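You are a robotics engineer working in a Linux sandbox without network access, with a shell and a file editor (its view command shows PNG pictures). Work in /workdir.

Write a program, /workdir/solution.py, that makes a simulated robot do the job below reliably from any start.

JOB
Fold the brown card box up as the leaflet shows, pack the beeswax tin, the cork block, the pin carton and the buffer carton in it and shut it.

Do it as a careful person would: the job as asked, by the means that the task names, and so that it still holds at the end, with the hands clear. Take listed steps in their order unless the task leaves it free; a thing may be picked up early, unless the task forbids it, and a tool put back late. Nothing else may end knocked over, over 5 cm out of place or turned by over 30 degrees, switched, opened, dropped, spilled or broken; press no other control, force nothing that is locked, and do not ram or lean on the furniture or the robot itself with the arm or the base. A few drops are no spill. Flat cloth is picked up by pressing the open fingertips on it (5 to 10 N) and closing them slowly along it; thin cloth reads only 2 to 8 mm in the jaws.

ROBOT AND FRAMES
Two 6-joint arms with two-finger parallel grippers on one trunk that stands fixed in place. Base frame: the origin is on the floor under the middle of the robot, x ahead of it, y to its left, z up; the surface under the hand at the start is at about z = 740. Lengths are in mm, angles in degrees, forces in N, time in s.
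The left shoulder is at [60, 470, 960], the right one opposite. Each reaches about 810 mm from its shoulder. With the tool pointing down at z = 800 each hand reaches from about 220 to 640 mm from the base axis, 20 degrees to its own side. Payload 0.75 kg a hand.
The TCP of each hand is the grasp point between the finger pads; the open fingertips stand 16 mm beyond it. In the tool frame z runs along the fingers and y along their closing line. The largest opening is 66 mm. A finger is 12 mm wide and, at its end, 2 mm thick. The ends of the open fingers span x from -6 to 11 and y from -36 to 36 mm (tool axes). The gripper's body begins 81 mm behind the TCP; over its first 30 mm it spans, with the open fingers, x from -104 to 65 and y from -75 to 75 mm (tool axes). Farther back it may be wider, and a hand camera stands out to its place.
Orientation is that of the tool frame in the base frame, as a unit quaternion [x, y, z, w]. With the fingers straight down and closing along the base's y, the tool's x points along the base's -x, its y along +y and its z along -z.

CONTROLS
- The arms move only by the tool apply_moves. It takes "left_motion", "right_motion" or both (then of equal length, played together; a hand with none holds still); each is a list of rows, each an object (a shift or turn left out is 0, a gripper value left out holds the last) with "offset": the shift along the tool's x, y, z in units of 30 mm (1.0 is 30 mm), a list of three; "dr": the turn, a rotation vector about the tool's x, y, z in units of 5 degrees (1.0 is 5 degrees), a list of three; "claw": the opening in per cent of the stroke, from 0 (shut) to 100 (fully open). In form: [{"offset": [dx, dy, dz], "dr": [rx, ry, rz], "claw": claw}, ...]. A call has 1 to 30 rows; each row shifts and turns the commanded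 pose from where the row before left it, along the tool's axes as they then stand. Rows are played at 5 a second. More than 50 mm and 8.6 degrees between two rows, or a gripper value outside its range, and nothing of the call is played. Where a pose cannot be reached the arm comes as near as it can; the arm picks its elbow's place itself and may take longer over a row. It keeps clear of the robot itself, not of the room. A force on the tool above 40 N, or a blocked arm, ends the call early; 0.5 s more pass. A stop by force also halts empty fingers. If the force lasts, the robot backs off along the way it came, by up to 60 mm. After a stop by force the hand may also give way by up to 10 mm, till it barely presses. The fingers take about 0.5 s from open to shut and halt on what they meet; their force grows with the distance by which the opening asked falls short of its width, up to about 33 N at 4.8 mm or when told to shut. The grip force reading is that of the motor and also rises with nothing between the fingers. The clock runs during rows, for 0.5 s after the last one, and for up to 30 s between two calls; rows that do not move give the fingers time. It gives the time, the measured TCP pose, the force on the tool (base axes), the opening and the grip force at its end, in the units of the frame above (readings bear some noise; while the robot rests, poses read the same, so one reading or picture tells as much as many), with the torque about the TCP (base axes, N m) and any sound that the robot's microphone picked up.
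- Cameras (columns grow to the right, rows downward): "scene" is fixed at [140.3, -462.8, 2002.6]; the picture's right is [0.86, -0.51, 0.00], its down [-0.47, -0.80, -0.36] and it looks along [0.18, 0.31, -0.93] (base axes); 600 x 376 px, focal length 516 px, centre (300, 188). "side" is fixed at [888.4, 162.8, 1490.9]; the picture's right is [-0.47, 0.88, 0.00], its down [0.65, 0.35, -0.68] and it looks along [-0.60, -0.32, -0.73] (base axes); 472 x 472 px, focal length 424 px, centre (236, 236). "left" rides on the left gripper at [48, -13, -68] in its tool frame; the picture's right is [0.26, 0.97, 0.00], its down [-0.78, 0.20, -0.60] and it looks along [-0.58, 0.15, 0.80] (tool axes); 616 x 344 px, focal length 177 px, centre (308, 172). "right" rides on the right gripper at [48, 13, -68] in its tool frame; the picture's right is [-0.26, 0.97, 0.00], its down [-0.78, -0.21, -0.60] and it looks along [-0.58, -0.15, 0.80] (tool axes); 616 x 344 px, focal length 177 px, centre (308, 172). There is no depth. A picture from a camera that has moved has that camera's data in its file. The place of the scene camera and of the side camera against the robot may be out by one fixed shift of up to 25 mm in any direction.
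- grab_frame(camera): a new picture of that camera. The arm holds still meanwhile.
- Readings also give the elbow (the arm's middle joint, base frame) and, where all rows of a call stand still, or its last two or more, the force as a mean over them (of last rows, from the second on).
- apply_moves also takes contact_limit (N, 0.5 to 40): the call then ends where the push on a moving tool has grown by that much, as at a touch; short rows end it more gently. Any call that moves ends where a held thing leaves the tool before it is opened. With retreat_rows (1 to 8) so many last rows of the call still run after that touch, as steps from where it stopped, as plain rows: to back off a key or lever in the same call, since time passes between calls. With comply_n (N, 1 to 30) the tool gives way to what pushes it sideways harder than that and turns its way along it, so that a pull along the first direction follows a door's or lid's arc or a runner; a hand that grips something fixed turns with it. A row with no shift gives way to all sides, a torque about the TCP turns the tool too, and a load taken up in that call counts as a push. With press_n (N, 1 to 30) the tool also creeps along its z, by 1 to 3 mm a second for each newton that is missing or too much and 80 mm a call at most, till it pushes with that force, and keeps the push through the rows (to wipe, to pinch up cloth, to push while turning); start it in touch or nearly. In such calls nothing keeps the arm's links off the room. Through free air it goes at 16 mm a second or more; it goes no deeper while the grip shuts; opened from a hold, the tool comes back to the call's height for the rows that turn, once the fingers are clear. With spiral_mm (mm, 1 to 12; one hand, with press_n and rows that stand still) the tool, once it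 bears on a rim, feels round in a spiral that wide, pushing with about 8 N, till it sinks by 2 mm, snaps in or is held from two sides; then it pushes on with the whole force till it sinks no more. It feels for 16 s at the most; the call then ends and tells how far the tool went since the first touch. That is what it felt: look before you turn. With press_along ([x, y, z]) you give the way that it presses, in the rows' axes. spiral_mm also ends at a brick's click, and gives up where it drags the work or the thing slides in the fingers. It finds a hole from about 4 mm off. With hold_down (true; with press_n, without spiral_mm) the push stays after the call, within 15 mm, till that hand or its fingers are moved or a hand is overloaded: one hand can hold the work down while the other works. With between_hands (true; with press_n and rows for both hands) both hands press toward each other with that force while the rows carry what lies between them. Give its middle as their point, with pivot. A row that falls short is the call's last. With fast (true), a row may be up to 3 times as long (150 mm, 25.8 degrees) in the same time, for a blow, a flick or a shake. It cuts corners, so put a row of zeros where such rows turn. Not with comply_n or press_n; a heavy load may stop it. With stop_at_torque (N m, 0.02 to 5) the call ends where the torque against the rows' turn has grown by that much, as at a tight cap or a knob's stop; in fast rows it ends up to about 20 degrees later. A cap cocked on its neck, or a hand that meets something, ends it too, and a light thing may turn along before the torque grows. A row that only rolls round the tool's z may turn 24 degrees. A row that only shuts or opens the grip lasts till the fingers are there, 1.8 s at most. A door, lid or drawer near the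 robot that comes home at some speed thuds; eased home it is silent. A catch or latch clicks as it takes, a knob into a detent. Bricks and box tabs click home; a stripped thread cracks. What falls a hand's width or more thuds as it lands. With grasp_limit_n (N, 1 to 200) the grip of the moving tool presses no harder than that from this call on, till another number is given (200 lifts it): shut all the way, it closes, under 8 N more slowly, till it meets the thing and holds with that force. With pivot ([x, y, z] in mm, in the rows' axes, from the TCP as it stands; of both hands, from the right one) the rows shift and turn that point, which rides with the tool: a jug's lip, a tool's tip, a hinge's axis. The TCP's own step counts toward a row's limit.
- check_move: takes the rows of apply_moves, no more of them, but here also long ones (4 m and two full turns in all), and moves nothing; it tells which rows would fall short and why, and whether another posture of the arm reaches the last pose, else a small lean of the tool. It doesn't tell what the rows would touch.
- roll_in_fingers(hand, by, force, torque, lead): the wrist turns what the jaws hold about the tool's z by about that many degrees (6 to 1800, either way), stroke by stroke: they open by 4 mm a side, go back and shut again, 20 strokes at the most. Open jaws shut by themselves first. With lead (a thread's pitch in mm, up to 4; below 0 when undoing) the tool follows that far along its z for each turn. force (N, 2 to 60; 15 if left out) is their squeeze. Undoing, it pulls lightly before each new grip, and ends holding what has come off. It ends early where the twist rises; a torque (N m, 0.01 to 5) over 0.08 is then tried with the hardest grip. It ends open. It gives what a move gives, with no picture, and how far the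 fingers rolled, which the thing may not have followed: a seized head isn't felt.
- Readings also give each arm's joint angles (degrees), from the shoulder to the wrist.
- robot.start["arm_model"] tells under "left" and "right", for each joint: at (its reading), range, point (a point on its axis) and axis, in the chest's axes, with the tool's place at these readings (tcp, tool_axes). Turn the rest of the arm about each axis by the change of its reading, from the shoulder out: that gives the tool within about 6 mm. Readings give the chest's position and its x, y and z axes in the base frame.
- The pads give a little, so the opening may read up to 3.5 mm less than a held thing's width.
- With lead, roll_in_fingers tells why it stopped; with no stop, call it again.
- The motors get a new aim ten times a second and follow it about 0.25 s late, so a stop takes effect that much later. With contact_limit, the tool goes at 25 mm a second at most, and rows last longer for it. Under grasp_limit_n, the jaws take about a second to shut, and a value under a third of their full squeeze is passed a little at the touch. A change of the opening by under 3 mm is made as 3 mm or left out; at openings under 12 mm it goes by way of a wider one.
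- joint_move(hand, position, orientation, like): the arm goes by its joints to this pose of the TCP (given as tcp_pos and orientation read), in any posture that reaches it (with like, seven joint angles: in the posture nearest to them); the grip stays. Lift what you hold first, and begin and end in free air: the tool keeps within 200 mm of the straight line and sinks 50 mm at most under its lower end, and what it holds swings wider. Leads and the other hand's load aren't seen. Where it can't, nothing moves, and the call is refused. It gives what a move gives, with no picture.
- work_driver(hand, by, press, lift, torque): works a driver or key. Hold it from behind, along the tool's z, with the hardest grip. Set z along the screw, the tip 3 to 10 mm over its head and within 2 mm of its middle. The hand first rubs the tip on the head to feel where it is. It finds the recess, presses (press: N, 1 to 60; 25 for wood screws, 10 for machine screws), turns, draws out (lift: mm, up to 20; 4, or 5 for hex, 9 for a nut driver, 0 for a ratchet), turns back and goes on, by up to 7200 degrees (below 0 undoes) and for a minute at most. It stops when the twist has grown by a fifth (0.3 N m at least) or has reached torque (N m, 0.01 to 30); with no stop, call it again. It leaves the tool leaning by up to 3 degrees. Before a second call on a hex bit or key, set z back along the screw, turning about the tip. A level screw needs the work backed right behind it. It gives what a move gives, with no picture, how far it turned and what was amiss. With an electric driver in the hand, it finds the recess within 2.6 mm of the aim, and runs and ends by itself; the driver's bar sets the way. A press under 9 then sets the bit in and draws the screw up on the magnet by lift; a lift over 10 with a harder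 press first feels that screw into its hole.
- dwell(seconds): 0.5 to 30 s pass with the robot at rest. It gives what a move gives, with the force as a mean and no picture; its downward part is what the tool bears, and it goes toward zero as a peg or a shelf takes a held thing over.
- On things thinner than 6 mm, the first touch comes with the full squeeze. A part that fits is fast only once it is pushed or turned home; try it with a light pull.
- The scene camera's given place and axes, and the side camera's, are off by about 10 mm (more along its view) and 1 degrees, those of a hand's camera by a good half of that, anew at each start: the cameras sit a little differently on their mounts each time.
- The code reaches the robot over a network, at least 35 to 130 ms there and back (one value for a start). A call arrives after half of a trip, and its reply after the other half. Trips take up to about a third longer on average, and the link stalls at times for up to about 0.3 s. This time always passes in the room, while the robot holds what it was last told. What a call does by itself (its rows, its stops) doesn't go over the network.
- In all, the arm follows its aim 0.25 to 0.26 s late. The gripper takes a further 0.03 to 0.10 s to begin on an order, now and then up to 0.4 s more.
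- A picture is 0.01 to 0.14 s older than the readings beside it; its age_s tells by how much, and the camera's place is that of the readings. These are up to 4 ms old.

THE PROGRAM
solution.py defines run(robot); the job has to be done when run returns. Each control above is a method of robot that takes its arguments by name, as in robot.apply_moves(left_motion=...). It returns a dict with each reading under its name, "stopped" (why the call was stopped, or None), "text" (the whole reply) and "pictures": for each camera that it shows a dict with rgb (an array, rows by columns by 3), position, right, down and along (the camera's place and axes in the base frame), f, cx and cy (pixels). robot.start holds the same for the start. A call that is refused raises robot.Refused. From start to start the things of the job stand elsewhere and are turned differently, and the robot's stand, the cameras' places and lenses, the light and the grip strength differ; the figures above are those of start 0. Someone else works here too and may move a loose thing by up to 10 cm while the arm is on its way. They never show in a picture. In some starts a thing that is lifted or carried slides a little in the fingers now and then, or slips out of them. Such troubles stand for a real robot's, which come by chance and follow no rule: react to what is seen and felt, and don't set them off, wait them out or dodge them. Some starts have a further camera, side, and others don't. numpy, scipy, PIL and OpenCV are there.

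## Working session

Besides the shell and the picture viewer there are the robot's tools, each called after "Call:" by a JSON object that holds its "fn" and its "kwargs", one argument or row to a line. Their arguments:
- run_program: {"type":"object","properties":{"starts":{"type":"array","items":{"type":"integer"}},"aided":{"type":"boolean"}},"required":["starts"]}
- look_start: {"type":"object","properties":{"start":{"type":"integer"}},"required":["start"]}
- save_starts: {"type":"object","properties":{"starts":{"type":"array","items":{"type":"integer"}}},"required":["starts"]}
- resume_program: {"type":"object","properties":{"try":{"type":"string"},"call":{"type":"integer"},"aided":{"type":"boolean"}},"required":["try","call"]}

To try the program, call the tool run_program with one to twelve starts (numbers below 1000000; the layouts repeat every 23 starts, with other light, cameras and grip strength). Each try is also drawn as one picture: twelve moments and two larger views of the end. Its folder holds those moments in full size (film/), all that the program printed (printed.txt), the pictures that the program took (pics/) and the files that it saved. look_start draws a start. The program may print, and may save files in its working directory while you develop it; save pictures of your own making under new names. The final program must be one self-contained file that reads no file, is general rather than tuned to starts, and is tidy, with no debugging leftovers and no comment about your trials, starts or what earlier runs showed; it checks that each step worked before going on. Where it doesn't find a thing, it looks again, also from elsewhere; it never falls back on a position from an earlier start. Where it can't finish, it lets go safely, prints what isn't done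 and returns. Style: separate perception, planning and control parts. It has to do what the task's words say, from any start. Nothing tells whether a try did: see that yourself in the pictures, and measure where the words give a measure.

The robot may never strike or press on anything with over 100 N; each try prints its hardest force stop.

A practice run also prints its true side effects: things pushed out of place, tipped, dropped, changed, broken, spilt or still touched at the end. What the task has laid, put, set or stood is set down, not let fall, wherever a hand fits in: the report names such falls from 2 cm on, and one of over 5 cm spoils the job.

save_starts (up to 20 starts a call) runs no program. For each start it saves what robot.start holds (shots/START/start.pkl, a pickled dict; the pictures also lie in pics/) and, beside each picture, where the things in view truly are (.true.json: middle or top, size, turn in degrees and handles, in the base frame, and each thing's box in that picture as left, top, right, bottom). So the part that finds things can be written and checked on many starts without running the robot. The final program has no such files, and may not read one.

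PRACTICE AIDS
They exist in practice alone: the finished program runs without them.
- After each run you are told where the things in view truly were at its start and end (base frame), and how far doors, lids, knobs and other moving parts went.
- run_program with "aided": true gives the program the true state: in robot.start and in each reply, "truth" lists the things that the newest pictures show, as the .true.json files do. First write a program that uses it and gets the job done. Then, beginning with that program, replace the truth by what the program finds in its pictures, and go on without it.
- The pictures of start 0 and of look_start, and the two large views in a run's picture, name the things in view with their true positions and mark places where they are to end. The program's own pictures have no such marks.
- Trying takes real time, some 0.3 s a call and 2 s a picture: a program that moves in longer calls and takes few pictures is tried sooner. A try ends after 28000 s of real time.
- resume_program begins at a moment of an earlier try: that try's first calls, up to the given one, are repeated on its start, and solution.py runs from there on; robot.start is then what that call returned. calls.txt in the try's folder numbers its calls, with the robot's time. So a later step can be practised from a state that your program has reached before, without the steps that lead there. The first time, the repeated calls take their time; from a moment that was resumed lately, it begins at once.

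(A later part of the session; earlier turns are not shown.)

View /workdir/v/a.png

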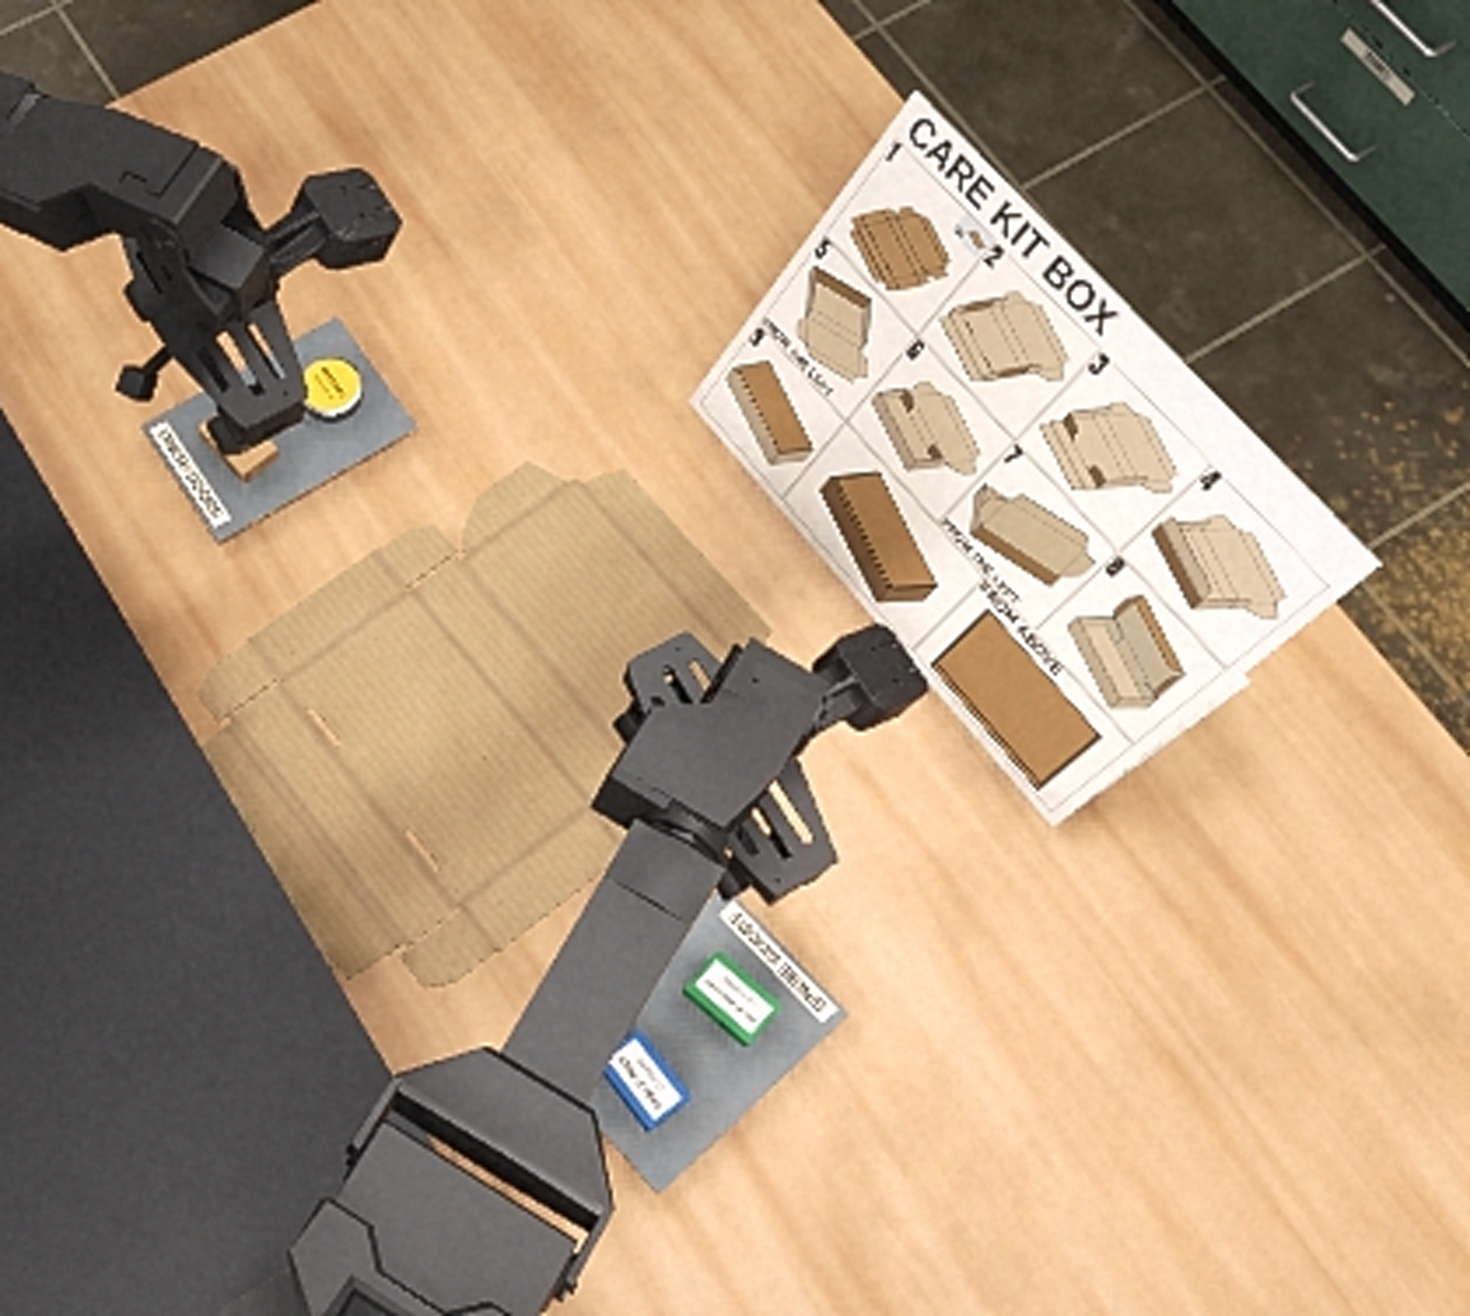

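View /workdir/v/b.png

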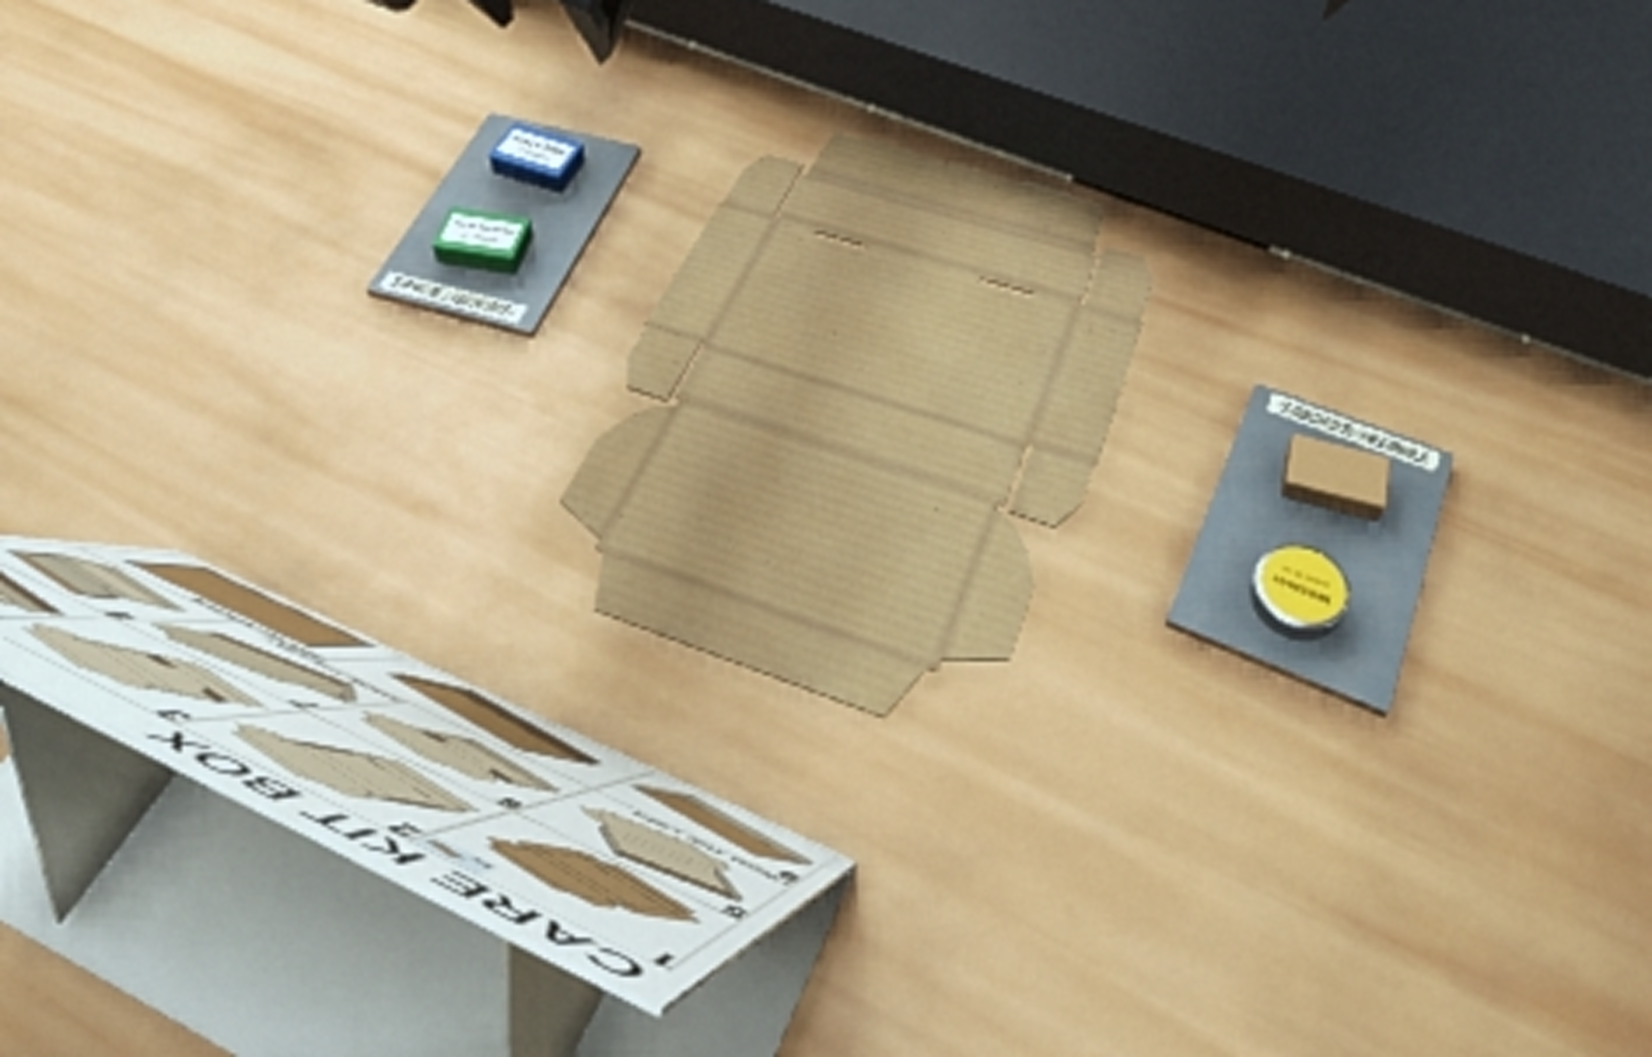

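```bash
cd /workdir; python3 -c "
import cv2,numpy as np
for k in range(2):
    ims=[]
    for s in range(k*12,min(23,k*12+12)):
        im=cv2.imread(f'shots/{s}/pics/000_scene.png'); 
        im=cv2.resize(im,(600,376))
        cv2.putText(im,str(s),(5,25),0,1,(0,0,255),2); ims.append(im)
    while len(ims)<12: ims.append(np.zeros_like(ims[0]))
    cv2.imwrite(f'v/m{k}.png',np.vstack([np.hstack(ims[i*3:i*3+3]) for i in range(4)]))
ims=[]
for s in range(23):
    im=cv2.imread(f'shots/{s}/pics/000_side.png'); print(im.shape, cv2.imread(f'shots/{s}/pics/000_scene.png').shape,cv2.imread(f'shots/{s}/pics/000_left.png').shape, open(f'shots/{s}/pics/000_scene.json').read()[:200])
    im=cv2.resize(im,(330,330))
    cv2.putText(im,str(s),(5,25),0,1,(0,0,255),2); ims.append(im)
ims.append(np.zeros_like(ims[0]))
cv2.imwrite(f'v/m2.png',np.vstack([np.hstack(ims[i*6:i*6+6]) for i in range(4)]))
"
```

```text
(472, 472, 3) (376, 600, 3) (344, 616, 3) {"position": [140.3, -462.8, 2002.6], "right": [0.8619, -0.507, 0.0], "down": [-0.4729, -0.8039, -0.3608], "along": [0.1829, 0.311, -0.9326], "f": 516.5, "cx": 300.0, "cy": 188.0, "age_s": 0.071}
(472, 472, 3) (376, 600, 3) (344, 616, 3) {"position": [-63.1, -21.9, 2050.3], "right": [-0.2157, -0.9765, 0.0], "down": [-0.9228, 0.2039, -0.3269], "along": [0.3192, -0.0705, -0.9451], "f": 516.5, "cx": 300.0, "cy": 188.0, "age_s": 0.117}
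(472, 472, 3) (376, 600, 3) (344, 616, 3) {"position": [210.1, -168.6, 1692.8], "right": [0.6936, -0.7204, 0.0], "down": [-0.6765, -0.6513, -0.3436], "along": [0.2475, 0.2383, -0.9391], "f": 394.1, "cx": 300.0, "cy": 188.0, "age_s": 0.107}
(472, 472, 3) (376, 600, 3) (344, 616, 3) {"position": [80.4, -468.7, 1997.5], "right": [0.7123, -0.7019, 0.0], "down": [-0.6307, -0.6401, -0.4388], "along": [0.308, 0.3125, -0.8986], "f": 516.5, "cx": 300.0, "cy": 188.0, "age_s": 0.094}
(472, 472, 3) (376, 600, 3) (344, 616, 3) {"position": [281.0, -56.2, 1752.6], "right": [-0.2634, -0.9647, 0.0], "down": [-0.9556, 0.261, -0.1367], "along": [0.1319, -0.036, -0.9906], "f": 336.6, "cx": 300.0, "cy": 188.0, "age_s": 0.017}
(472, 472, 3) (376, 600, 3) (344, 616, 3) {"position": [848.6, -484.4, 1350.6], "right": [0.6152, 0.7884, 0.0], "down": [0.4836, -0.3774, -0.7897], "along": [-0.6226, 0.4859, -0.6134], "f": 437.4, "cx": 300.0, "cy": 188.0, "age_s": 0.024}
(472, 472, 3) (376, 600, 3) (344, 616, 3) {"position": [48.6, -276.5, 1667.4], "right": [0.777, -0.6295, 0.0], "down": [-0.5922, -0.7309, -0.3394], "along": [0.2137, 0.2637, -0.9406], "f": 316.4, "cx": 300.0, "cy": 188.0, "age_s": 0.052}
(472, 472, 3) (376, 600, 3) (344, 616, 3) {"position": [145.2, -153.3, 1727.2], "right": [0.6958, -0.7182, 0.0], "down": [-0.7074, -0.6854, -0.1727], "along": [0.124, 0.1201, -0.985], "f": 343.6, "cx": 300.0, "cy": 188.0, "age_s": 0.086}
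(472, 472, 3) (376, 600, 3) (344, 616, 3) {"position": [77.1, 49.1, 1668.7], "right": [-0.1542, -0.988, 0.0], "down": [-0.9426, 0.1471, -0.2997], "along": [0.2961, -0.0462, -0.954], "f": 434.9, "cx": 300.0, "cy": 188.0, "age_s": 0.023}
(472, 472, 3) (376, 600, 3) (344, 616, 3) {"position": [79.4, -383.8, 2002.9], "right": [0.7515, -0.6598, 0.0], "down": [-0.6066, -0.6909, -0.3932], "along": [0.2594, 0.2955, -0.9194], "f": 516.5, "cx": 300.0, "cy": 188.0, "age_s": 0.069}
(472, 472, 3) (376, 600, 3) (344, 616, 3) {"position": [238.3, 29.0, 1737.1], "right": [-0.651, -0.7591, 0.0], "down": [-0.7553, 0.6477, -0.0998], "along": [0.0758, -0.065, -0.995], "f": 372.9, "cx": 300.0, "cy": 188.0, "age_s": 0.037}
(472, 472, 3) (376, 600, 3) (344, 616, 3) {"position": [256.4, -4.1, 1730.3], "right": [0.0126, -0.9999, 0.0], "down": [-0.9843, -0.0124, -0.1762], "along": [0.1762, 0.0022, -0.9844], "f": 412.7, "cx": 300.0, "cy": 188.0, "age_s": 0.026}
(472, 472, 3) (376, 600, 3) (344, 616, 3) {"position": [247.8, -245.4, 1741.9], "right": [0.8117, -0.584, 0.0], "down": [-0.5601, -0.7785, -0.2833], "along": [0.1654, 0.23, -0.959], "f": 404.2, "cx": 300.0, "cy": 188.0, "age_s": 0.084}
(472, 472, 3) (376, 600, 3) (344, 616, 3) {"position": [88.2, 23.2, 2031.5], "right": [-0.5021, -0.8648, 0.0], "down": [-0.8416, 0.4887, -0.2299], "along": [0.1988, -0.1154, -0.9732], "f": 516.5, "cx": 300.0, "cy": 188.0, "age_s": 0.039}
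(472, 472, 3) (376, 600, 3) (344, 616, 3) {"position": [64.8, -210.2, 1704.6], "right": [0.4425, -0.8968, 0.0], "down": [-0.8551, -0.4219, -0.3014], "along": [0.2702, 0.1334, -0.9535], "f": 414.1, "cx": 300.0, "cy": 188.0, "age_s": 0.123}
(472, 472, 3) (376, 600, 3) (344, 616, 3) {"position": [-22.4, -88.7, 2043.4], "right": [-0.2464, -0.9692, 0.0], "down": [-0.9219, 0.2344, -0.3084], "along": [0.2989, -0.076, -0.9513], "f": 516.5, "cx": 300.0, "cy": 188.0, "age_s": 0.083}
(472, 472, 3) (376, 600, 3) (344, 616, 3) {"position": [554.2, -112.8, 1737.3], "right": [0.1955, 0.9807, 0.0], "down": [0.9689, -0.1931, -0.1548], "along": [-0.1519, 0.0303, -0.9879], "f": 389.5, "cx": 300.0, "cy": 188.0, "age_s": 0.044}
(472, 472, 3) (376, 600, 3) (344, 616, 3) {"position": [266.3, 48.7, 1779.7], "right": [-0.5886, -0.8084, 0.0], "down": [-0.8014, 0.5836, -0.1308], "along": [0.1058, -0.077, -0.9914], "f": 273.2, "cx": 300.0, "cy": 188.0, "age_s": 0.069}
(472, 472, 3) (376, 600, 3) (344, 616, 3) {"position": [145.1, -170.4, 1743.8], "right": [0.538, -0.8429, 0.0], "down": [-0.8195, -0.5231, -0.2342], "along": [0.1975, 0.126, -0.9722], "f": 381.8, "cx": 300.0, "cy": 188.0, "age_s": 0.115}
(472, 472, 3) (376, 600, 3) (344, 616, 3) {"position": [250.9, -232.0, 1655.5], "right": [0.729, -0.6845, 0.0], "down": [-0.6271, -0.6678, -0.401], "along": [0.2745, 0.2923, -0.9161], "f": 436.0, "cx": 300.0, "cy": 188.0, "age_s": 0.041}
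(472, 472, 3) (376, 600, 3) (344, 616, 3) {"position": [423.1, -51.1, 1800.2], "right": [0.6915, 0.7224, 0.0], "down": [0.7168, -0.6862, -0.1237], "along": [-0.0894, 0.0855, -0.9923], "f": 429.7, "cx": 300.0, "cy": 188.0, "age_s": 0.021}
(472, 472, 3) (376, 600, 3) (344, 616, 3) {"position": [168.3, -275.0, 1690.8], "right": [0.9507, -0.3102, 0.0], "down": [-0.2987, -0.9153, -0.2702], "along": [0.0838, 0.2569, -0.9628], "f": 359.2, "cx": 300.0, "cy": 188.0, "age_s": 0.038}
(472, 472, 3) (376, 600, 3) (344, 616, 3) {"position": [213.2, -51.2, 1764.4], "right": [0.9764, -0.2159, 0.0], "down": [-0.2131, -0.9639, -0.1598], "along": [0.0345, 0.156, -0.9871], "f": 341.8, "cx": 300.0, "cy": 188.0, "age_s": 0.049}
```

View /workdir/v/m0.png

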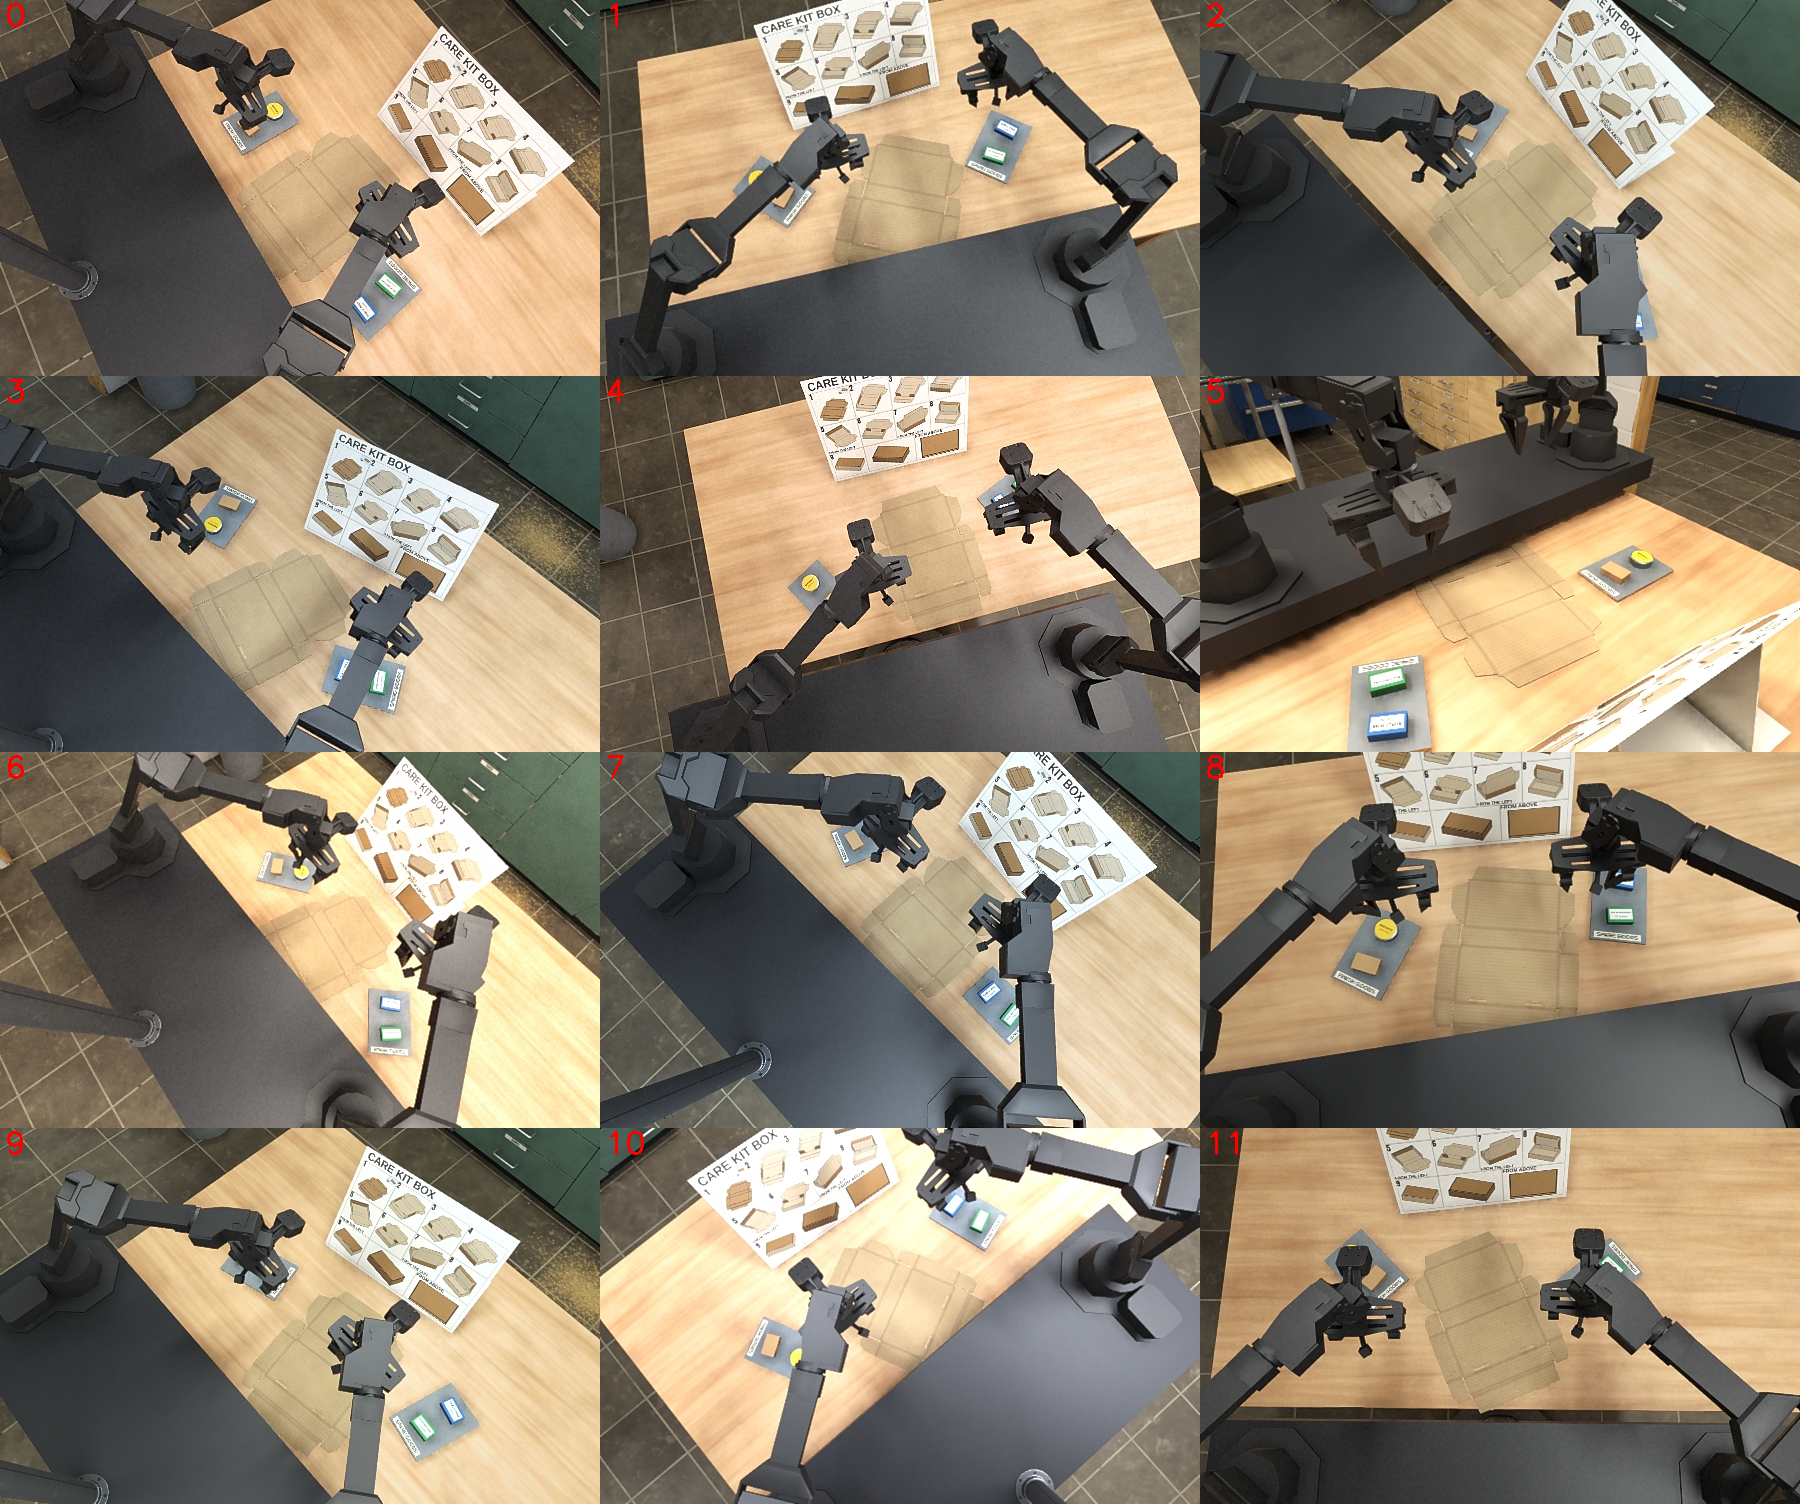

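View /workdir/v/m1.png

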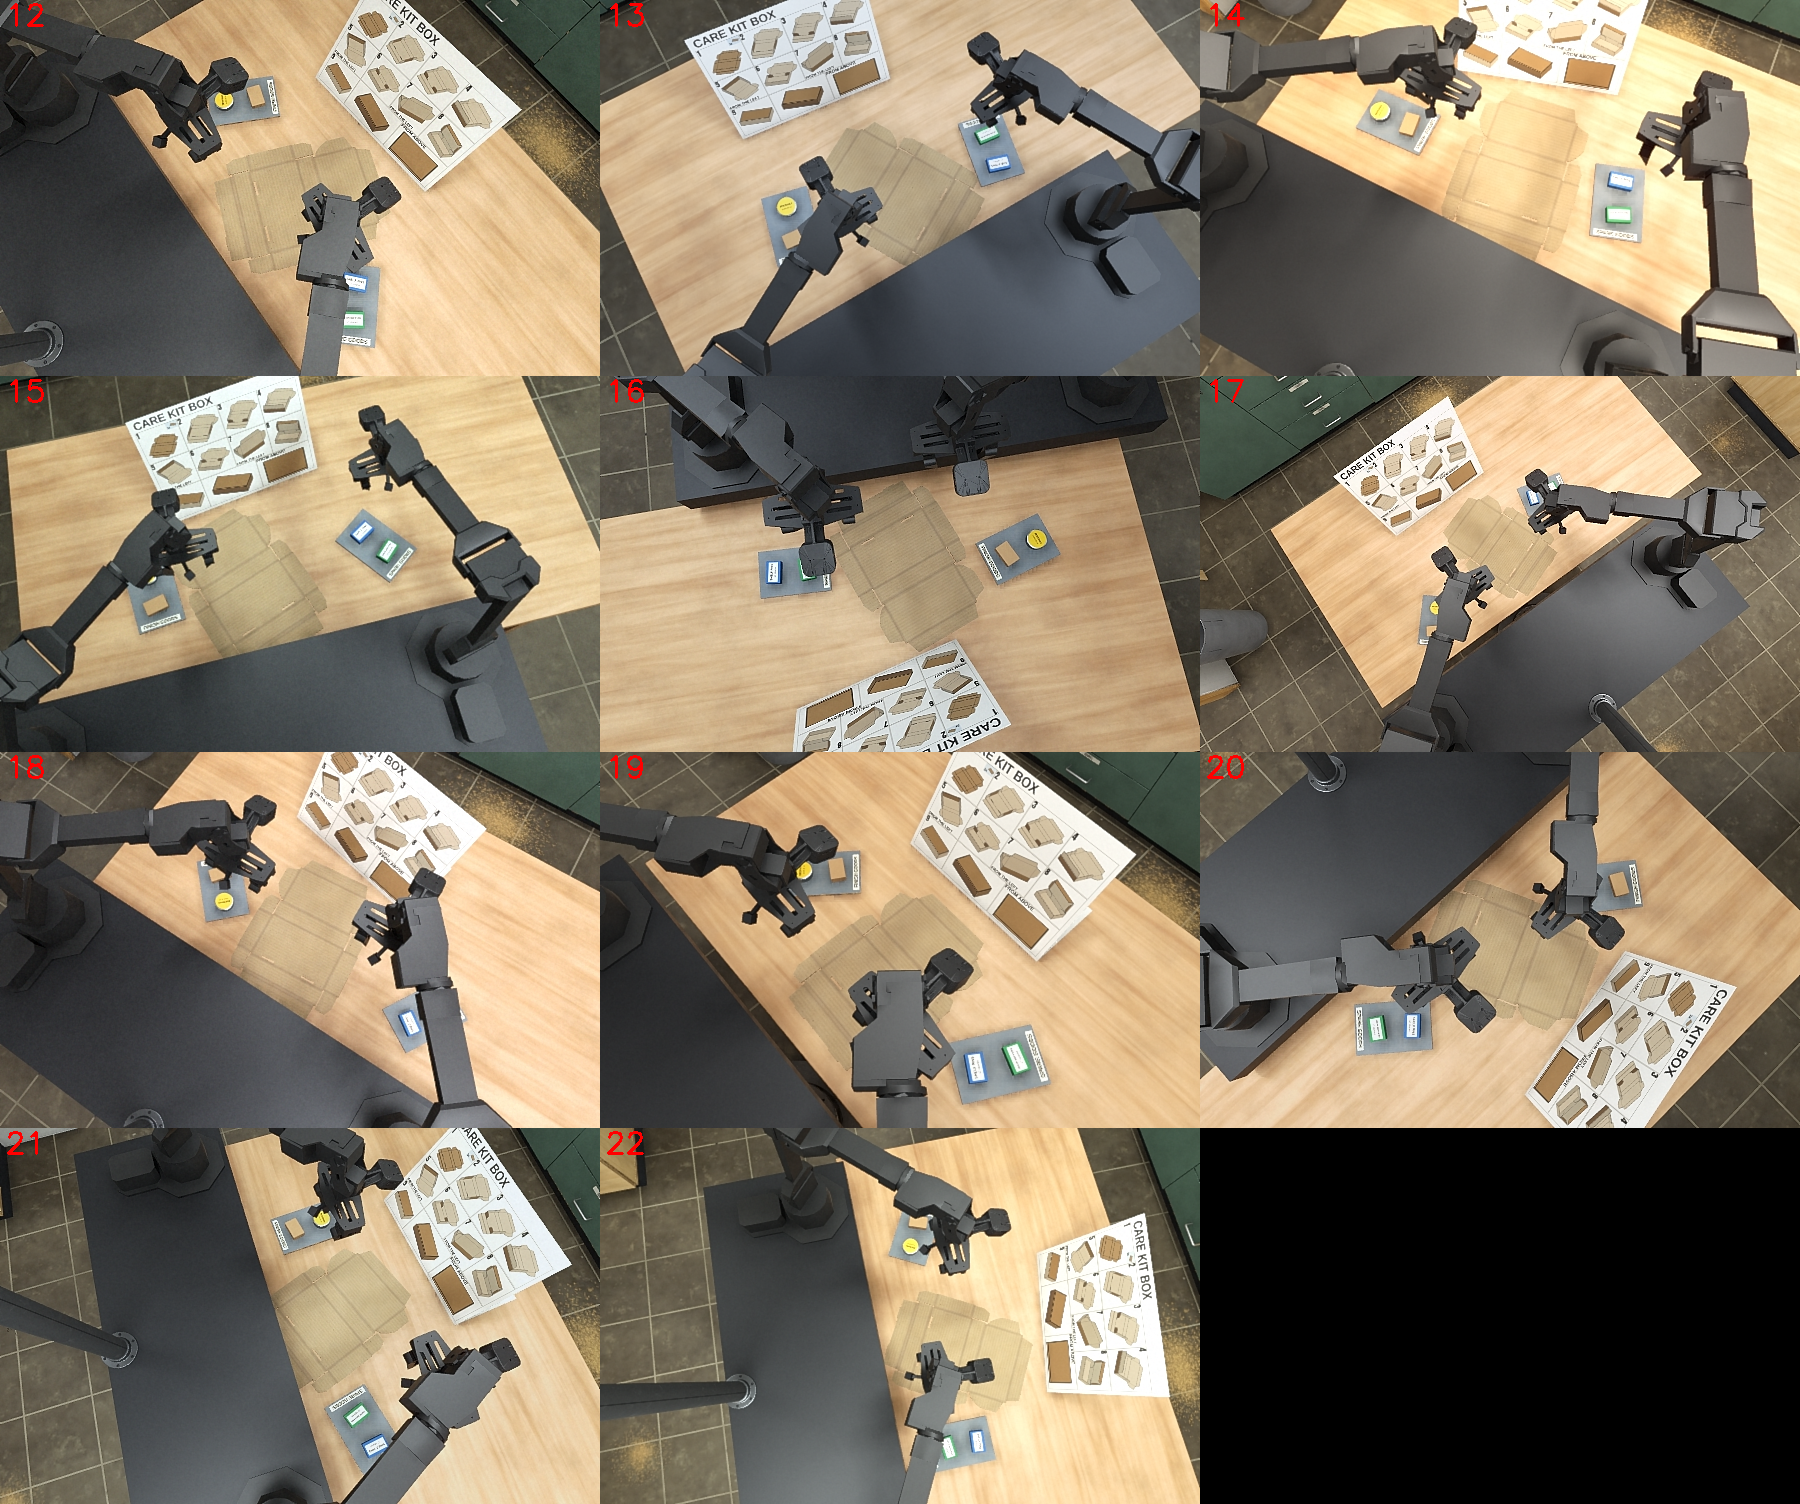

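View /workdir/v/m2.png

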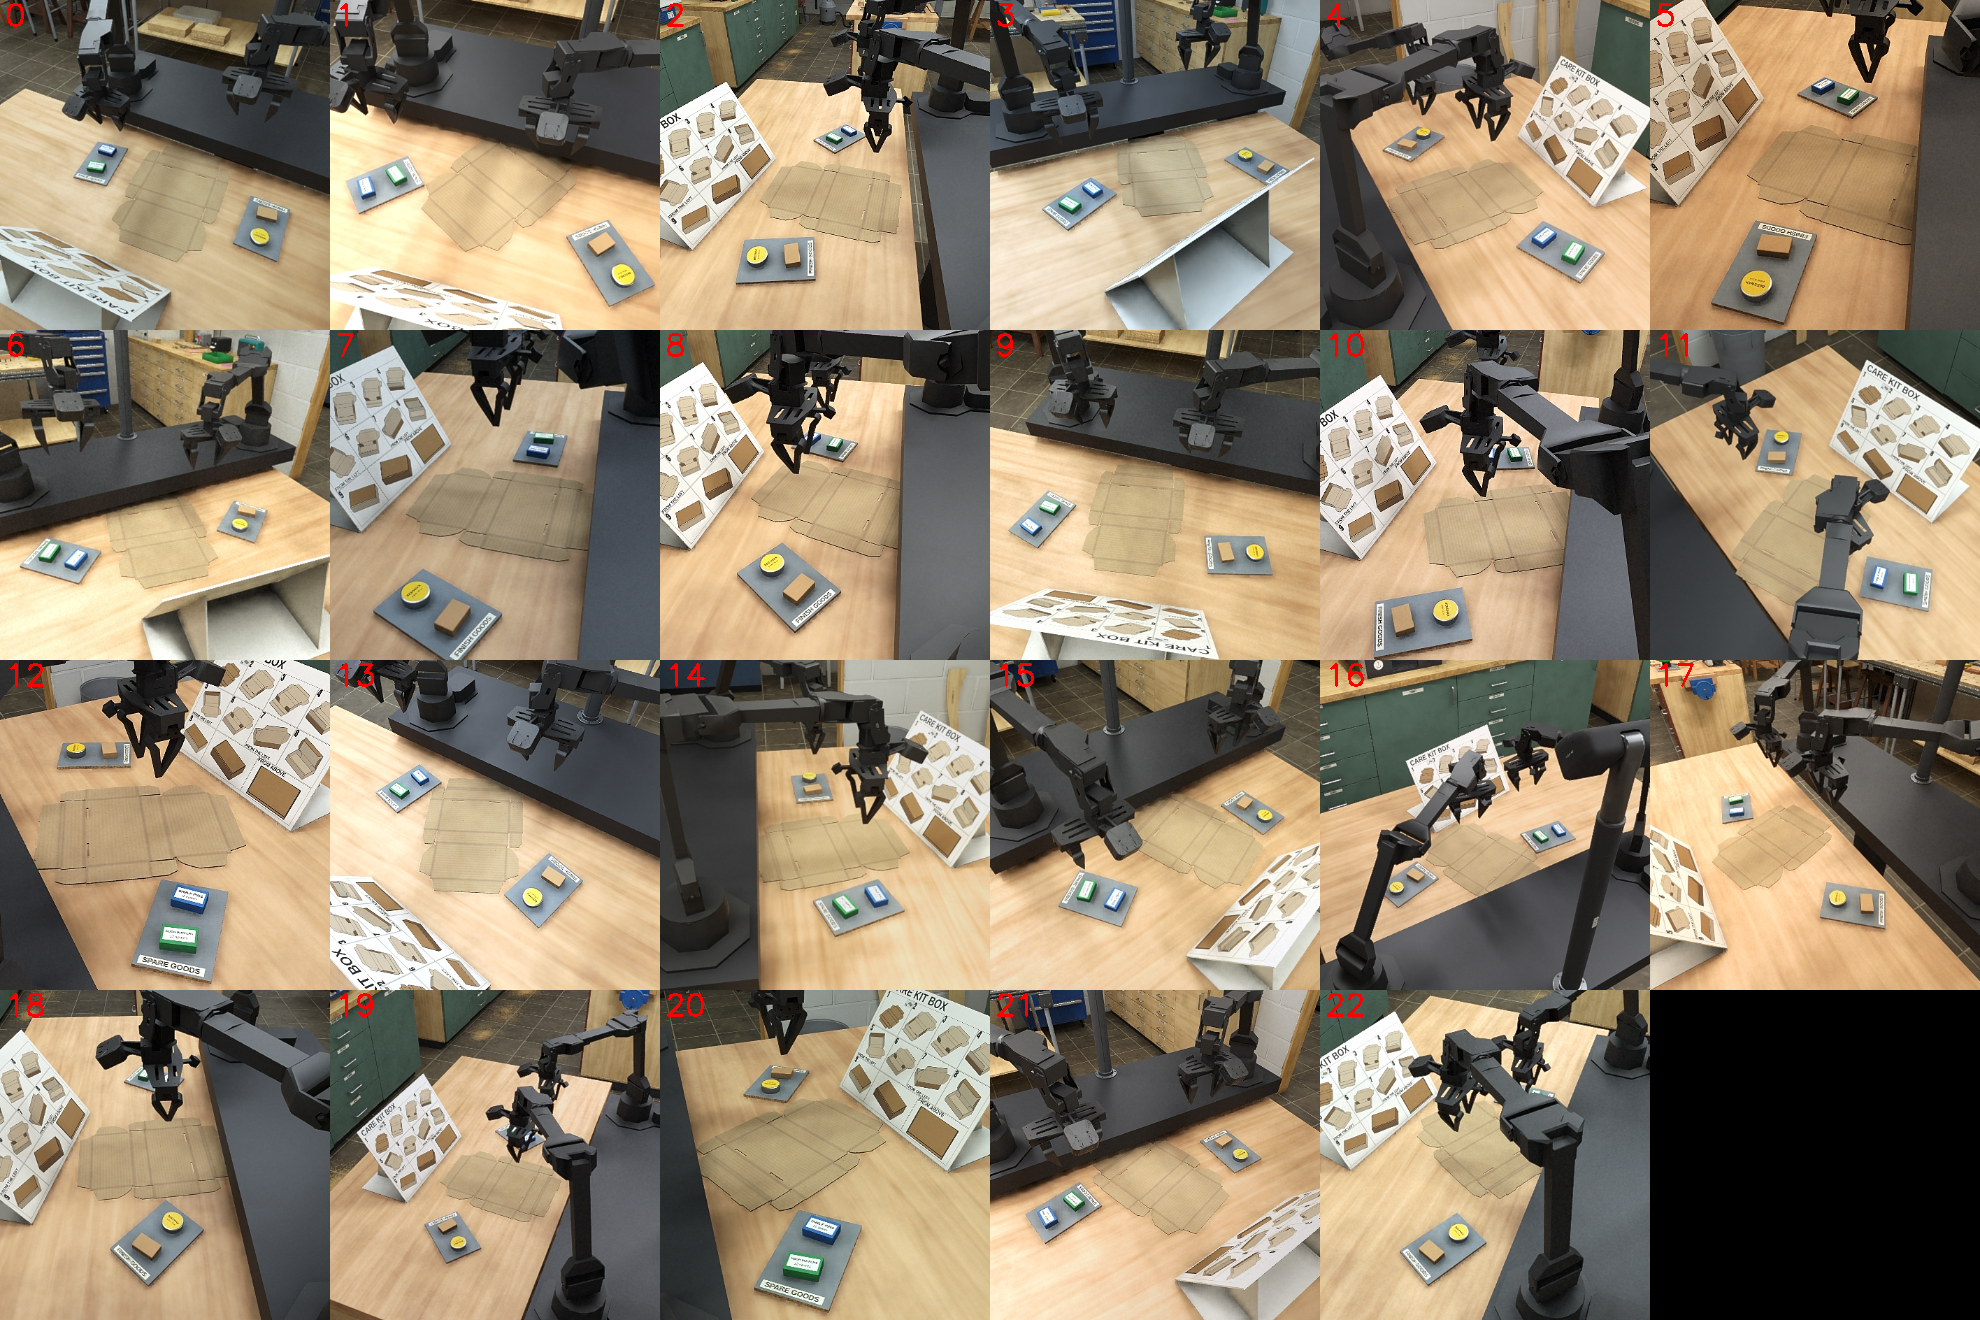

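```bash
cd /workdir; cat > geo0.py <<'E'
import json,os,glob,numpy as np,collections
acc=collections.defaultdict(list)
for s in range(23):
    T={}
    for f in glob.glob(f'shots/{s}/pics/*.true.json'):
        for t in json.load(open(f))['things']: T[t['name']]=t
    b=T['brown card box']
    # yaw from pivots
    a=np.radians(b['yaw']+90); R=np.array([[np.cos(a),-np.sin(a),0],[np.sin(a),np.cos(a),0],[0,0,1]])
    c=np.array(b['centre'])
    for n,t in T.items():
        if n.startswith('brown'):
            for k in ['centre','pivot','top']:
                if k in t: acc[n,k].append(R.T@(np.array(t[k])-c))
            if 'handles' in t: acc[n,'h'].append(R.T@(np.array(t['handles'][0])-c))
            if 'axis' in t: acc[n,'axis'].append(R.T@np.array(t['axis'])); acc[n,'so'].append(np.array(t['shut_open']+[t['now']]))
    print(s,b['centre'],b['yaw']+90,[n for n in T if not n.startswith('brown')][4:])
for k in sorted(acc): print(k,len(acc[k]),np.round(np.mean(acc[k],0),1),np.round(np.std(acc[k],0),1))
E
python3 geo0.py
```

```text
0 [328.0, -99.0, 741.0] 7.0 ['spare goods board']
1 [257.0, -84.0, 741.0] -25.0 ['spare goods board', 'finish goods board']
2 [389.0, 21.0, 741.0] -6.0 ['spare goods board']
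3 [317.0, -69.0, 741.0] -16.0 ['spare goods board']
4 [364.0, -168.0, 741.0] 2.0 ['finish goods board']
5 [261.0, -46.0, 741.0] -9.0 ['spare goods board']
6 [269.0, -83.0, 741.0] -11.0 ['finish goods board']
7 [319.0, -68.0, 741.0] -2.0 ['spare goods board']
8 [290.0, 7.0, 741.0] -13.0 ['spare goods board', 'finish goods board']
9 [337.0, -117.0, 741.0] 9.0 ['finish goods board']
10 [280.0, -70.0, 741.0] 26.0 ['spare goods board', 'finish goods board']
11 [370.0, 13.0, 741.0] 23.0 ['spare goods board']
12 [367.0, -39.0, 741.0] -22.0 ['spare goods board']
13 [313.0, -140.0, 742.0] 30.0 ['spare goods board', 'finish goods board']
14 [322.0, -123.0, 741.0] 8.0 ['spare goods board', 'finish goods board']
15 [314.0, -58.0, 741.0] 20.0 ['spare goods board', 'finish goods board']
16 [361.0, -98.0, 741.0] 20.0 ['spare goods board']
17 [394.0, -70.0, 741.0] 19.0 ['spare goods board']
18 [319.0, -54.0, 741.0] 5.0 ['finish goods board']
19 [401.0, 5.0, 741.0] -2.0 []
20 [342.0, 4.0, 741.0] 26.0 ['finish goods board']
21 [281.0, -66.0, 741.0] 20.0 ['spare goods board', 'finish goods board']
22 [354.0, 11.0, 741.0] -29.0 ['spare goods board']
('brown card box', 'centre') 23 [0. 0. 0.] [0. 0. 0.]
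('brown card box back wall', 'axis') 18 [-0. -1.  0.] [0. 0. 0.]
('brown card box back wall', 'centre') 18 [83.2 -0.1  0. ] [0.5 0.4 0. ]
('brown card box back wall', 'pivot') 18 [61.6 -0.1  0. ] [0.3 0.4 0. ]
('brown card box back wall', 'so') 18 [90.  0.  0.] [0. 0. 0.]
('brown card box front wall', 'axis') 17 [-0.  1.  0.] [0. 0. 0.]
('brown card box front wall', 'centre') 17 [-83.2  -0.3   0. ] [0.4 0.6 0. ]
('brown card box front wall', 'pivot') 17 [-61.5  -0.2   0. ] [0.4 0.4 0. ]
('brown card box front wall', 'so') 17 [90.  0.  0.] [0. 0. 0.]
('brown card box inner wall', 'axis') 7 [-0.  1.  0.] [0. 0. 0.]
('brown card box inner wall', 'centre') 7 [-132.5   -0.3    0. ] [0.5 0.6 0. ]
('brown card box inner wall', 'h') 7 [-145.4   -0.4    0. ] [0.4 0.6 0. ]
('brown card box inner wall', 'pivot') 7 [-111.1   -0.4    0. ] [0.5 0.5 0. ]
('brown card box inner wall', 'so') 7 [90.  0.  0.] [0. 0. 0.]
('brown card box inside', 'top') 23 [ 1.7 -0.1  2. ] [0.5 0.4 0.2]
('brown card box left back ear', 'axis') 19 [ 0. -1.  0.] [0. 0. 0.]
('brown card box left back ear', 'centre') 19 [ 82.6 127.9   0. ] [0.7 0.5 0. ]
('brown card box left back ear', 'h') 19 [100.7 119.2   0. ] [0.6 0.5 0. ]
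('brown card box left back ear', 'pivot') 19 [ 57.9 128.8   0. ] [0.5 0.4 0. ]
('brown card box left back ear', 'so') 19 [90.  0.  0.] [0. 0. 0.]
('brown card box left front ear', 'axis') 19 [-0.  1.  0.] [0. 0. 0.]
('brown card box left front ear', 'centre') 19 [-85.6 127.8   0. ] [0.6 0.7 0. ]
('brown card box left front ear', 'h') 19 [-106.4  119.     0. ] [0.6 0.7 0. ]
('brown card box left front ear', 'pivot') 19 [-58.4 128.7   0. ] [0.6 0.6 0. ]
('brown card box left front ear', 'so') 19 [90.  0.  0.] [0. 0. 0.]
('brown card box left lid wing', 'axis') 12 [1. 0. 0.] [0. 0. 0.]
('brown card box left lid wing', 'centre') 12 [ 1.639e+02  1.177e+02 -1.000e-01] [0.7 0.6 0.3]
('brown card box left lid wing', 'h') 12 [ 1.734e+02  1.292e+02 -1.000e-01] [0.7 0.6 0.3]
('brown card box left lid wing', 'pivot') 12 [161.1 102.    0. ] [0.3 0.6 0. ]
('brown card box left lid wing', 'so') 12 [90.  0.  0.] [0. 0. 0.]
('brown card box left side', 'axis') 21 [1. 0. 0.] [0. 0. 0.]
('brown card box left side', 'centre') 21 [ -0.  128.1   0. ] [0.5 0.3 0. ]
('brown card box left side', 'pivot') 21 [ -0.  106.4   0. ] [0.5 0.4 0. ]
('brown card box left side', 'so') 21 [90.  0.  0.] [0. 0. 0.]
('brown card box lid', 'axis') 13 [ 0. -1.  0.] [0. 0. 0.]
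('brown card box lid', 'centre') 13 [161.2   0.2   0. ] [0.4 0.8 0. ]
('brown card box lid', 'pivot') 13 [104.7  -0.    0. ] [0.3 0.5 0. ]
('brown card box lid', 'so') 13 [90.  0.  0.] [0. 0. 0.]
('brown card box lid flap', 'axis') 5 [ 0. -1.  0.] [0. 0. 0.]
('brown card box lid flap', 'centre') 5 [234.9  -0.    0. ] [0.3 0.8 0. ]
('brown card box lid flap', 'h') 5 [2.445e+02 2.000e-01 0.000e+00] [0.5 0.8 0. ]
('brown card box lid flap', 'pivot') 5 [2.175e+02 2.000e-01 0.000e+00] [0.4 0.9 0. ]
('brown card box lid flap', 'so') 5 [90.  0.  0.] [0. 0. 0.]
('brown card box right back ear', 'axis') 17 [-0. -1.  0.] [0. 0. 0.]
('brown card box right back ear', 'centre') 17 [  82.6 -127.8    0. ] [0.7 0.5 0. ]
('brown card box right back ear', 'h') 17 [ 100.8 -123.7    0. ] [0.6 0.6 0. ]
('brown card box right back ear', 'pivot') 17 [  58.5 -128.8    0. ] [0.7 0.4 0. ]
('brown card box right back ear', 'so') 17 [90.  0.  0.] [0. 0. 0.]
('brown card box right front ear', 'axis') 13 [0. 1. 0.] [0. 0. 0.]
('brown card box right front ear', 'centre') 13 [-8.530e+01 -1.281e+02 -1.000e-01] [0.9 0.6 0.3]
('brown card box right front ear', 'h') 13 [-1.062e+02 -1.239e+02 -1.000e-01] [0.8 0.8 0.3]
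('brown card box right front ear', 'pivot') 13 [ -58.2 -128.7    0. ] [0.6 0.6 0. ]
('brown card box right front ear', 'so') 13 [90.  0.  0.] [0. 0. 0.]
('brown card box right lid wing', 'axis') 9 [-1.  0.  0.] [0. 0. 0.]
('brown card box right lid wing', 'centre') 9 [ 163.9 -117.6    0. ] [0.7 0.9 0. ]
('brown card box right lid wing', 'h') 9 [ 173.6 -129.     0. ] [0.7 0.9 0. ]
('brown card box right lid wing', 'pivot') 9 [ 161.3 -101.8    0. ] [0.5 0.9 0. ]
('brown card box right lid wing', 'so') 9 [90.  0.  0.] [0. 0. 0.]
('brown card box right side', 'axis') 20 [-1. -0.  0.] [0. 0. 0.]
('brown card box right side', 'centre') 20 [ 1.000e-01 -1.283e+02  0.000e+00] [0.8 0.3 0. ]
('brown card box right side', 'pivot') 20 [ 1.000e-01 -1.066e+02  0.000e+00] [0.6 0.4 0. ]
('brown card box right side', 'so') 20 [90.  0.  0.] [0. 0. 0.]
('brown card box wall top', 'axis') 11 [-0.  1.  0.] [0. 0. 0.]
('brown card box wall top', 'centre') 11 [-108.1   -0.3    0. ] [0.4 0.4 0. ]
('brown card box wall top', 'pivot') 11 [-104.6   -0.3    0. ] [0.4 0.5 0. ]
('brown card box wall top', 'so') 11 [90.  0.  0.] [0. 0. 0.]
```

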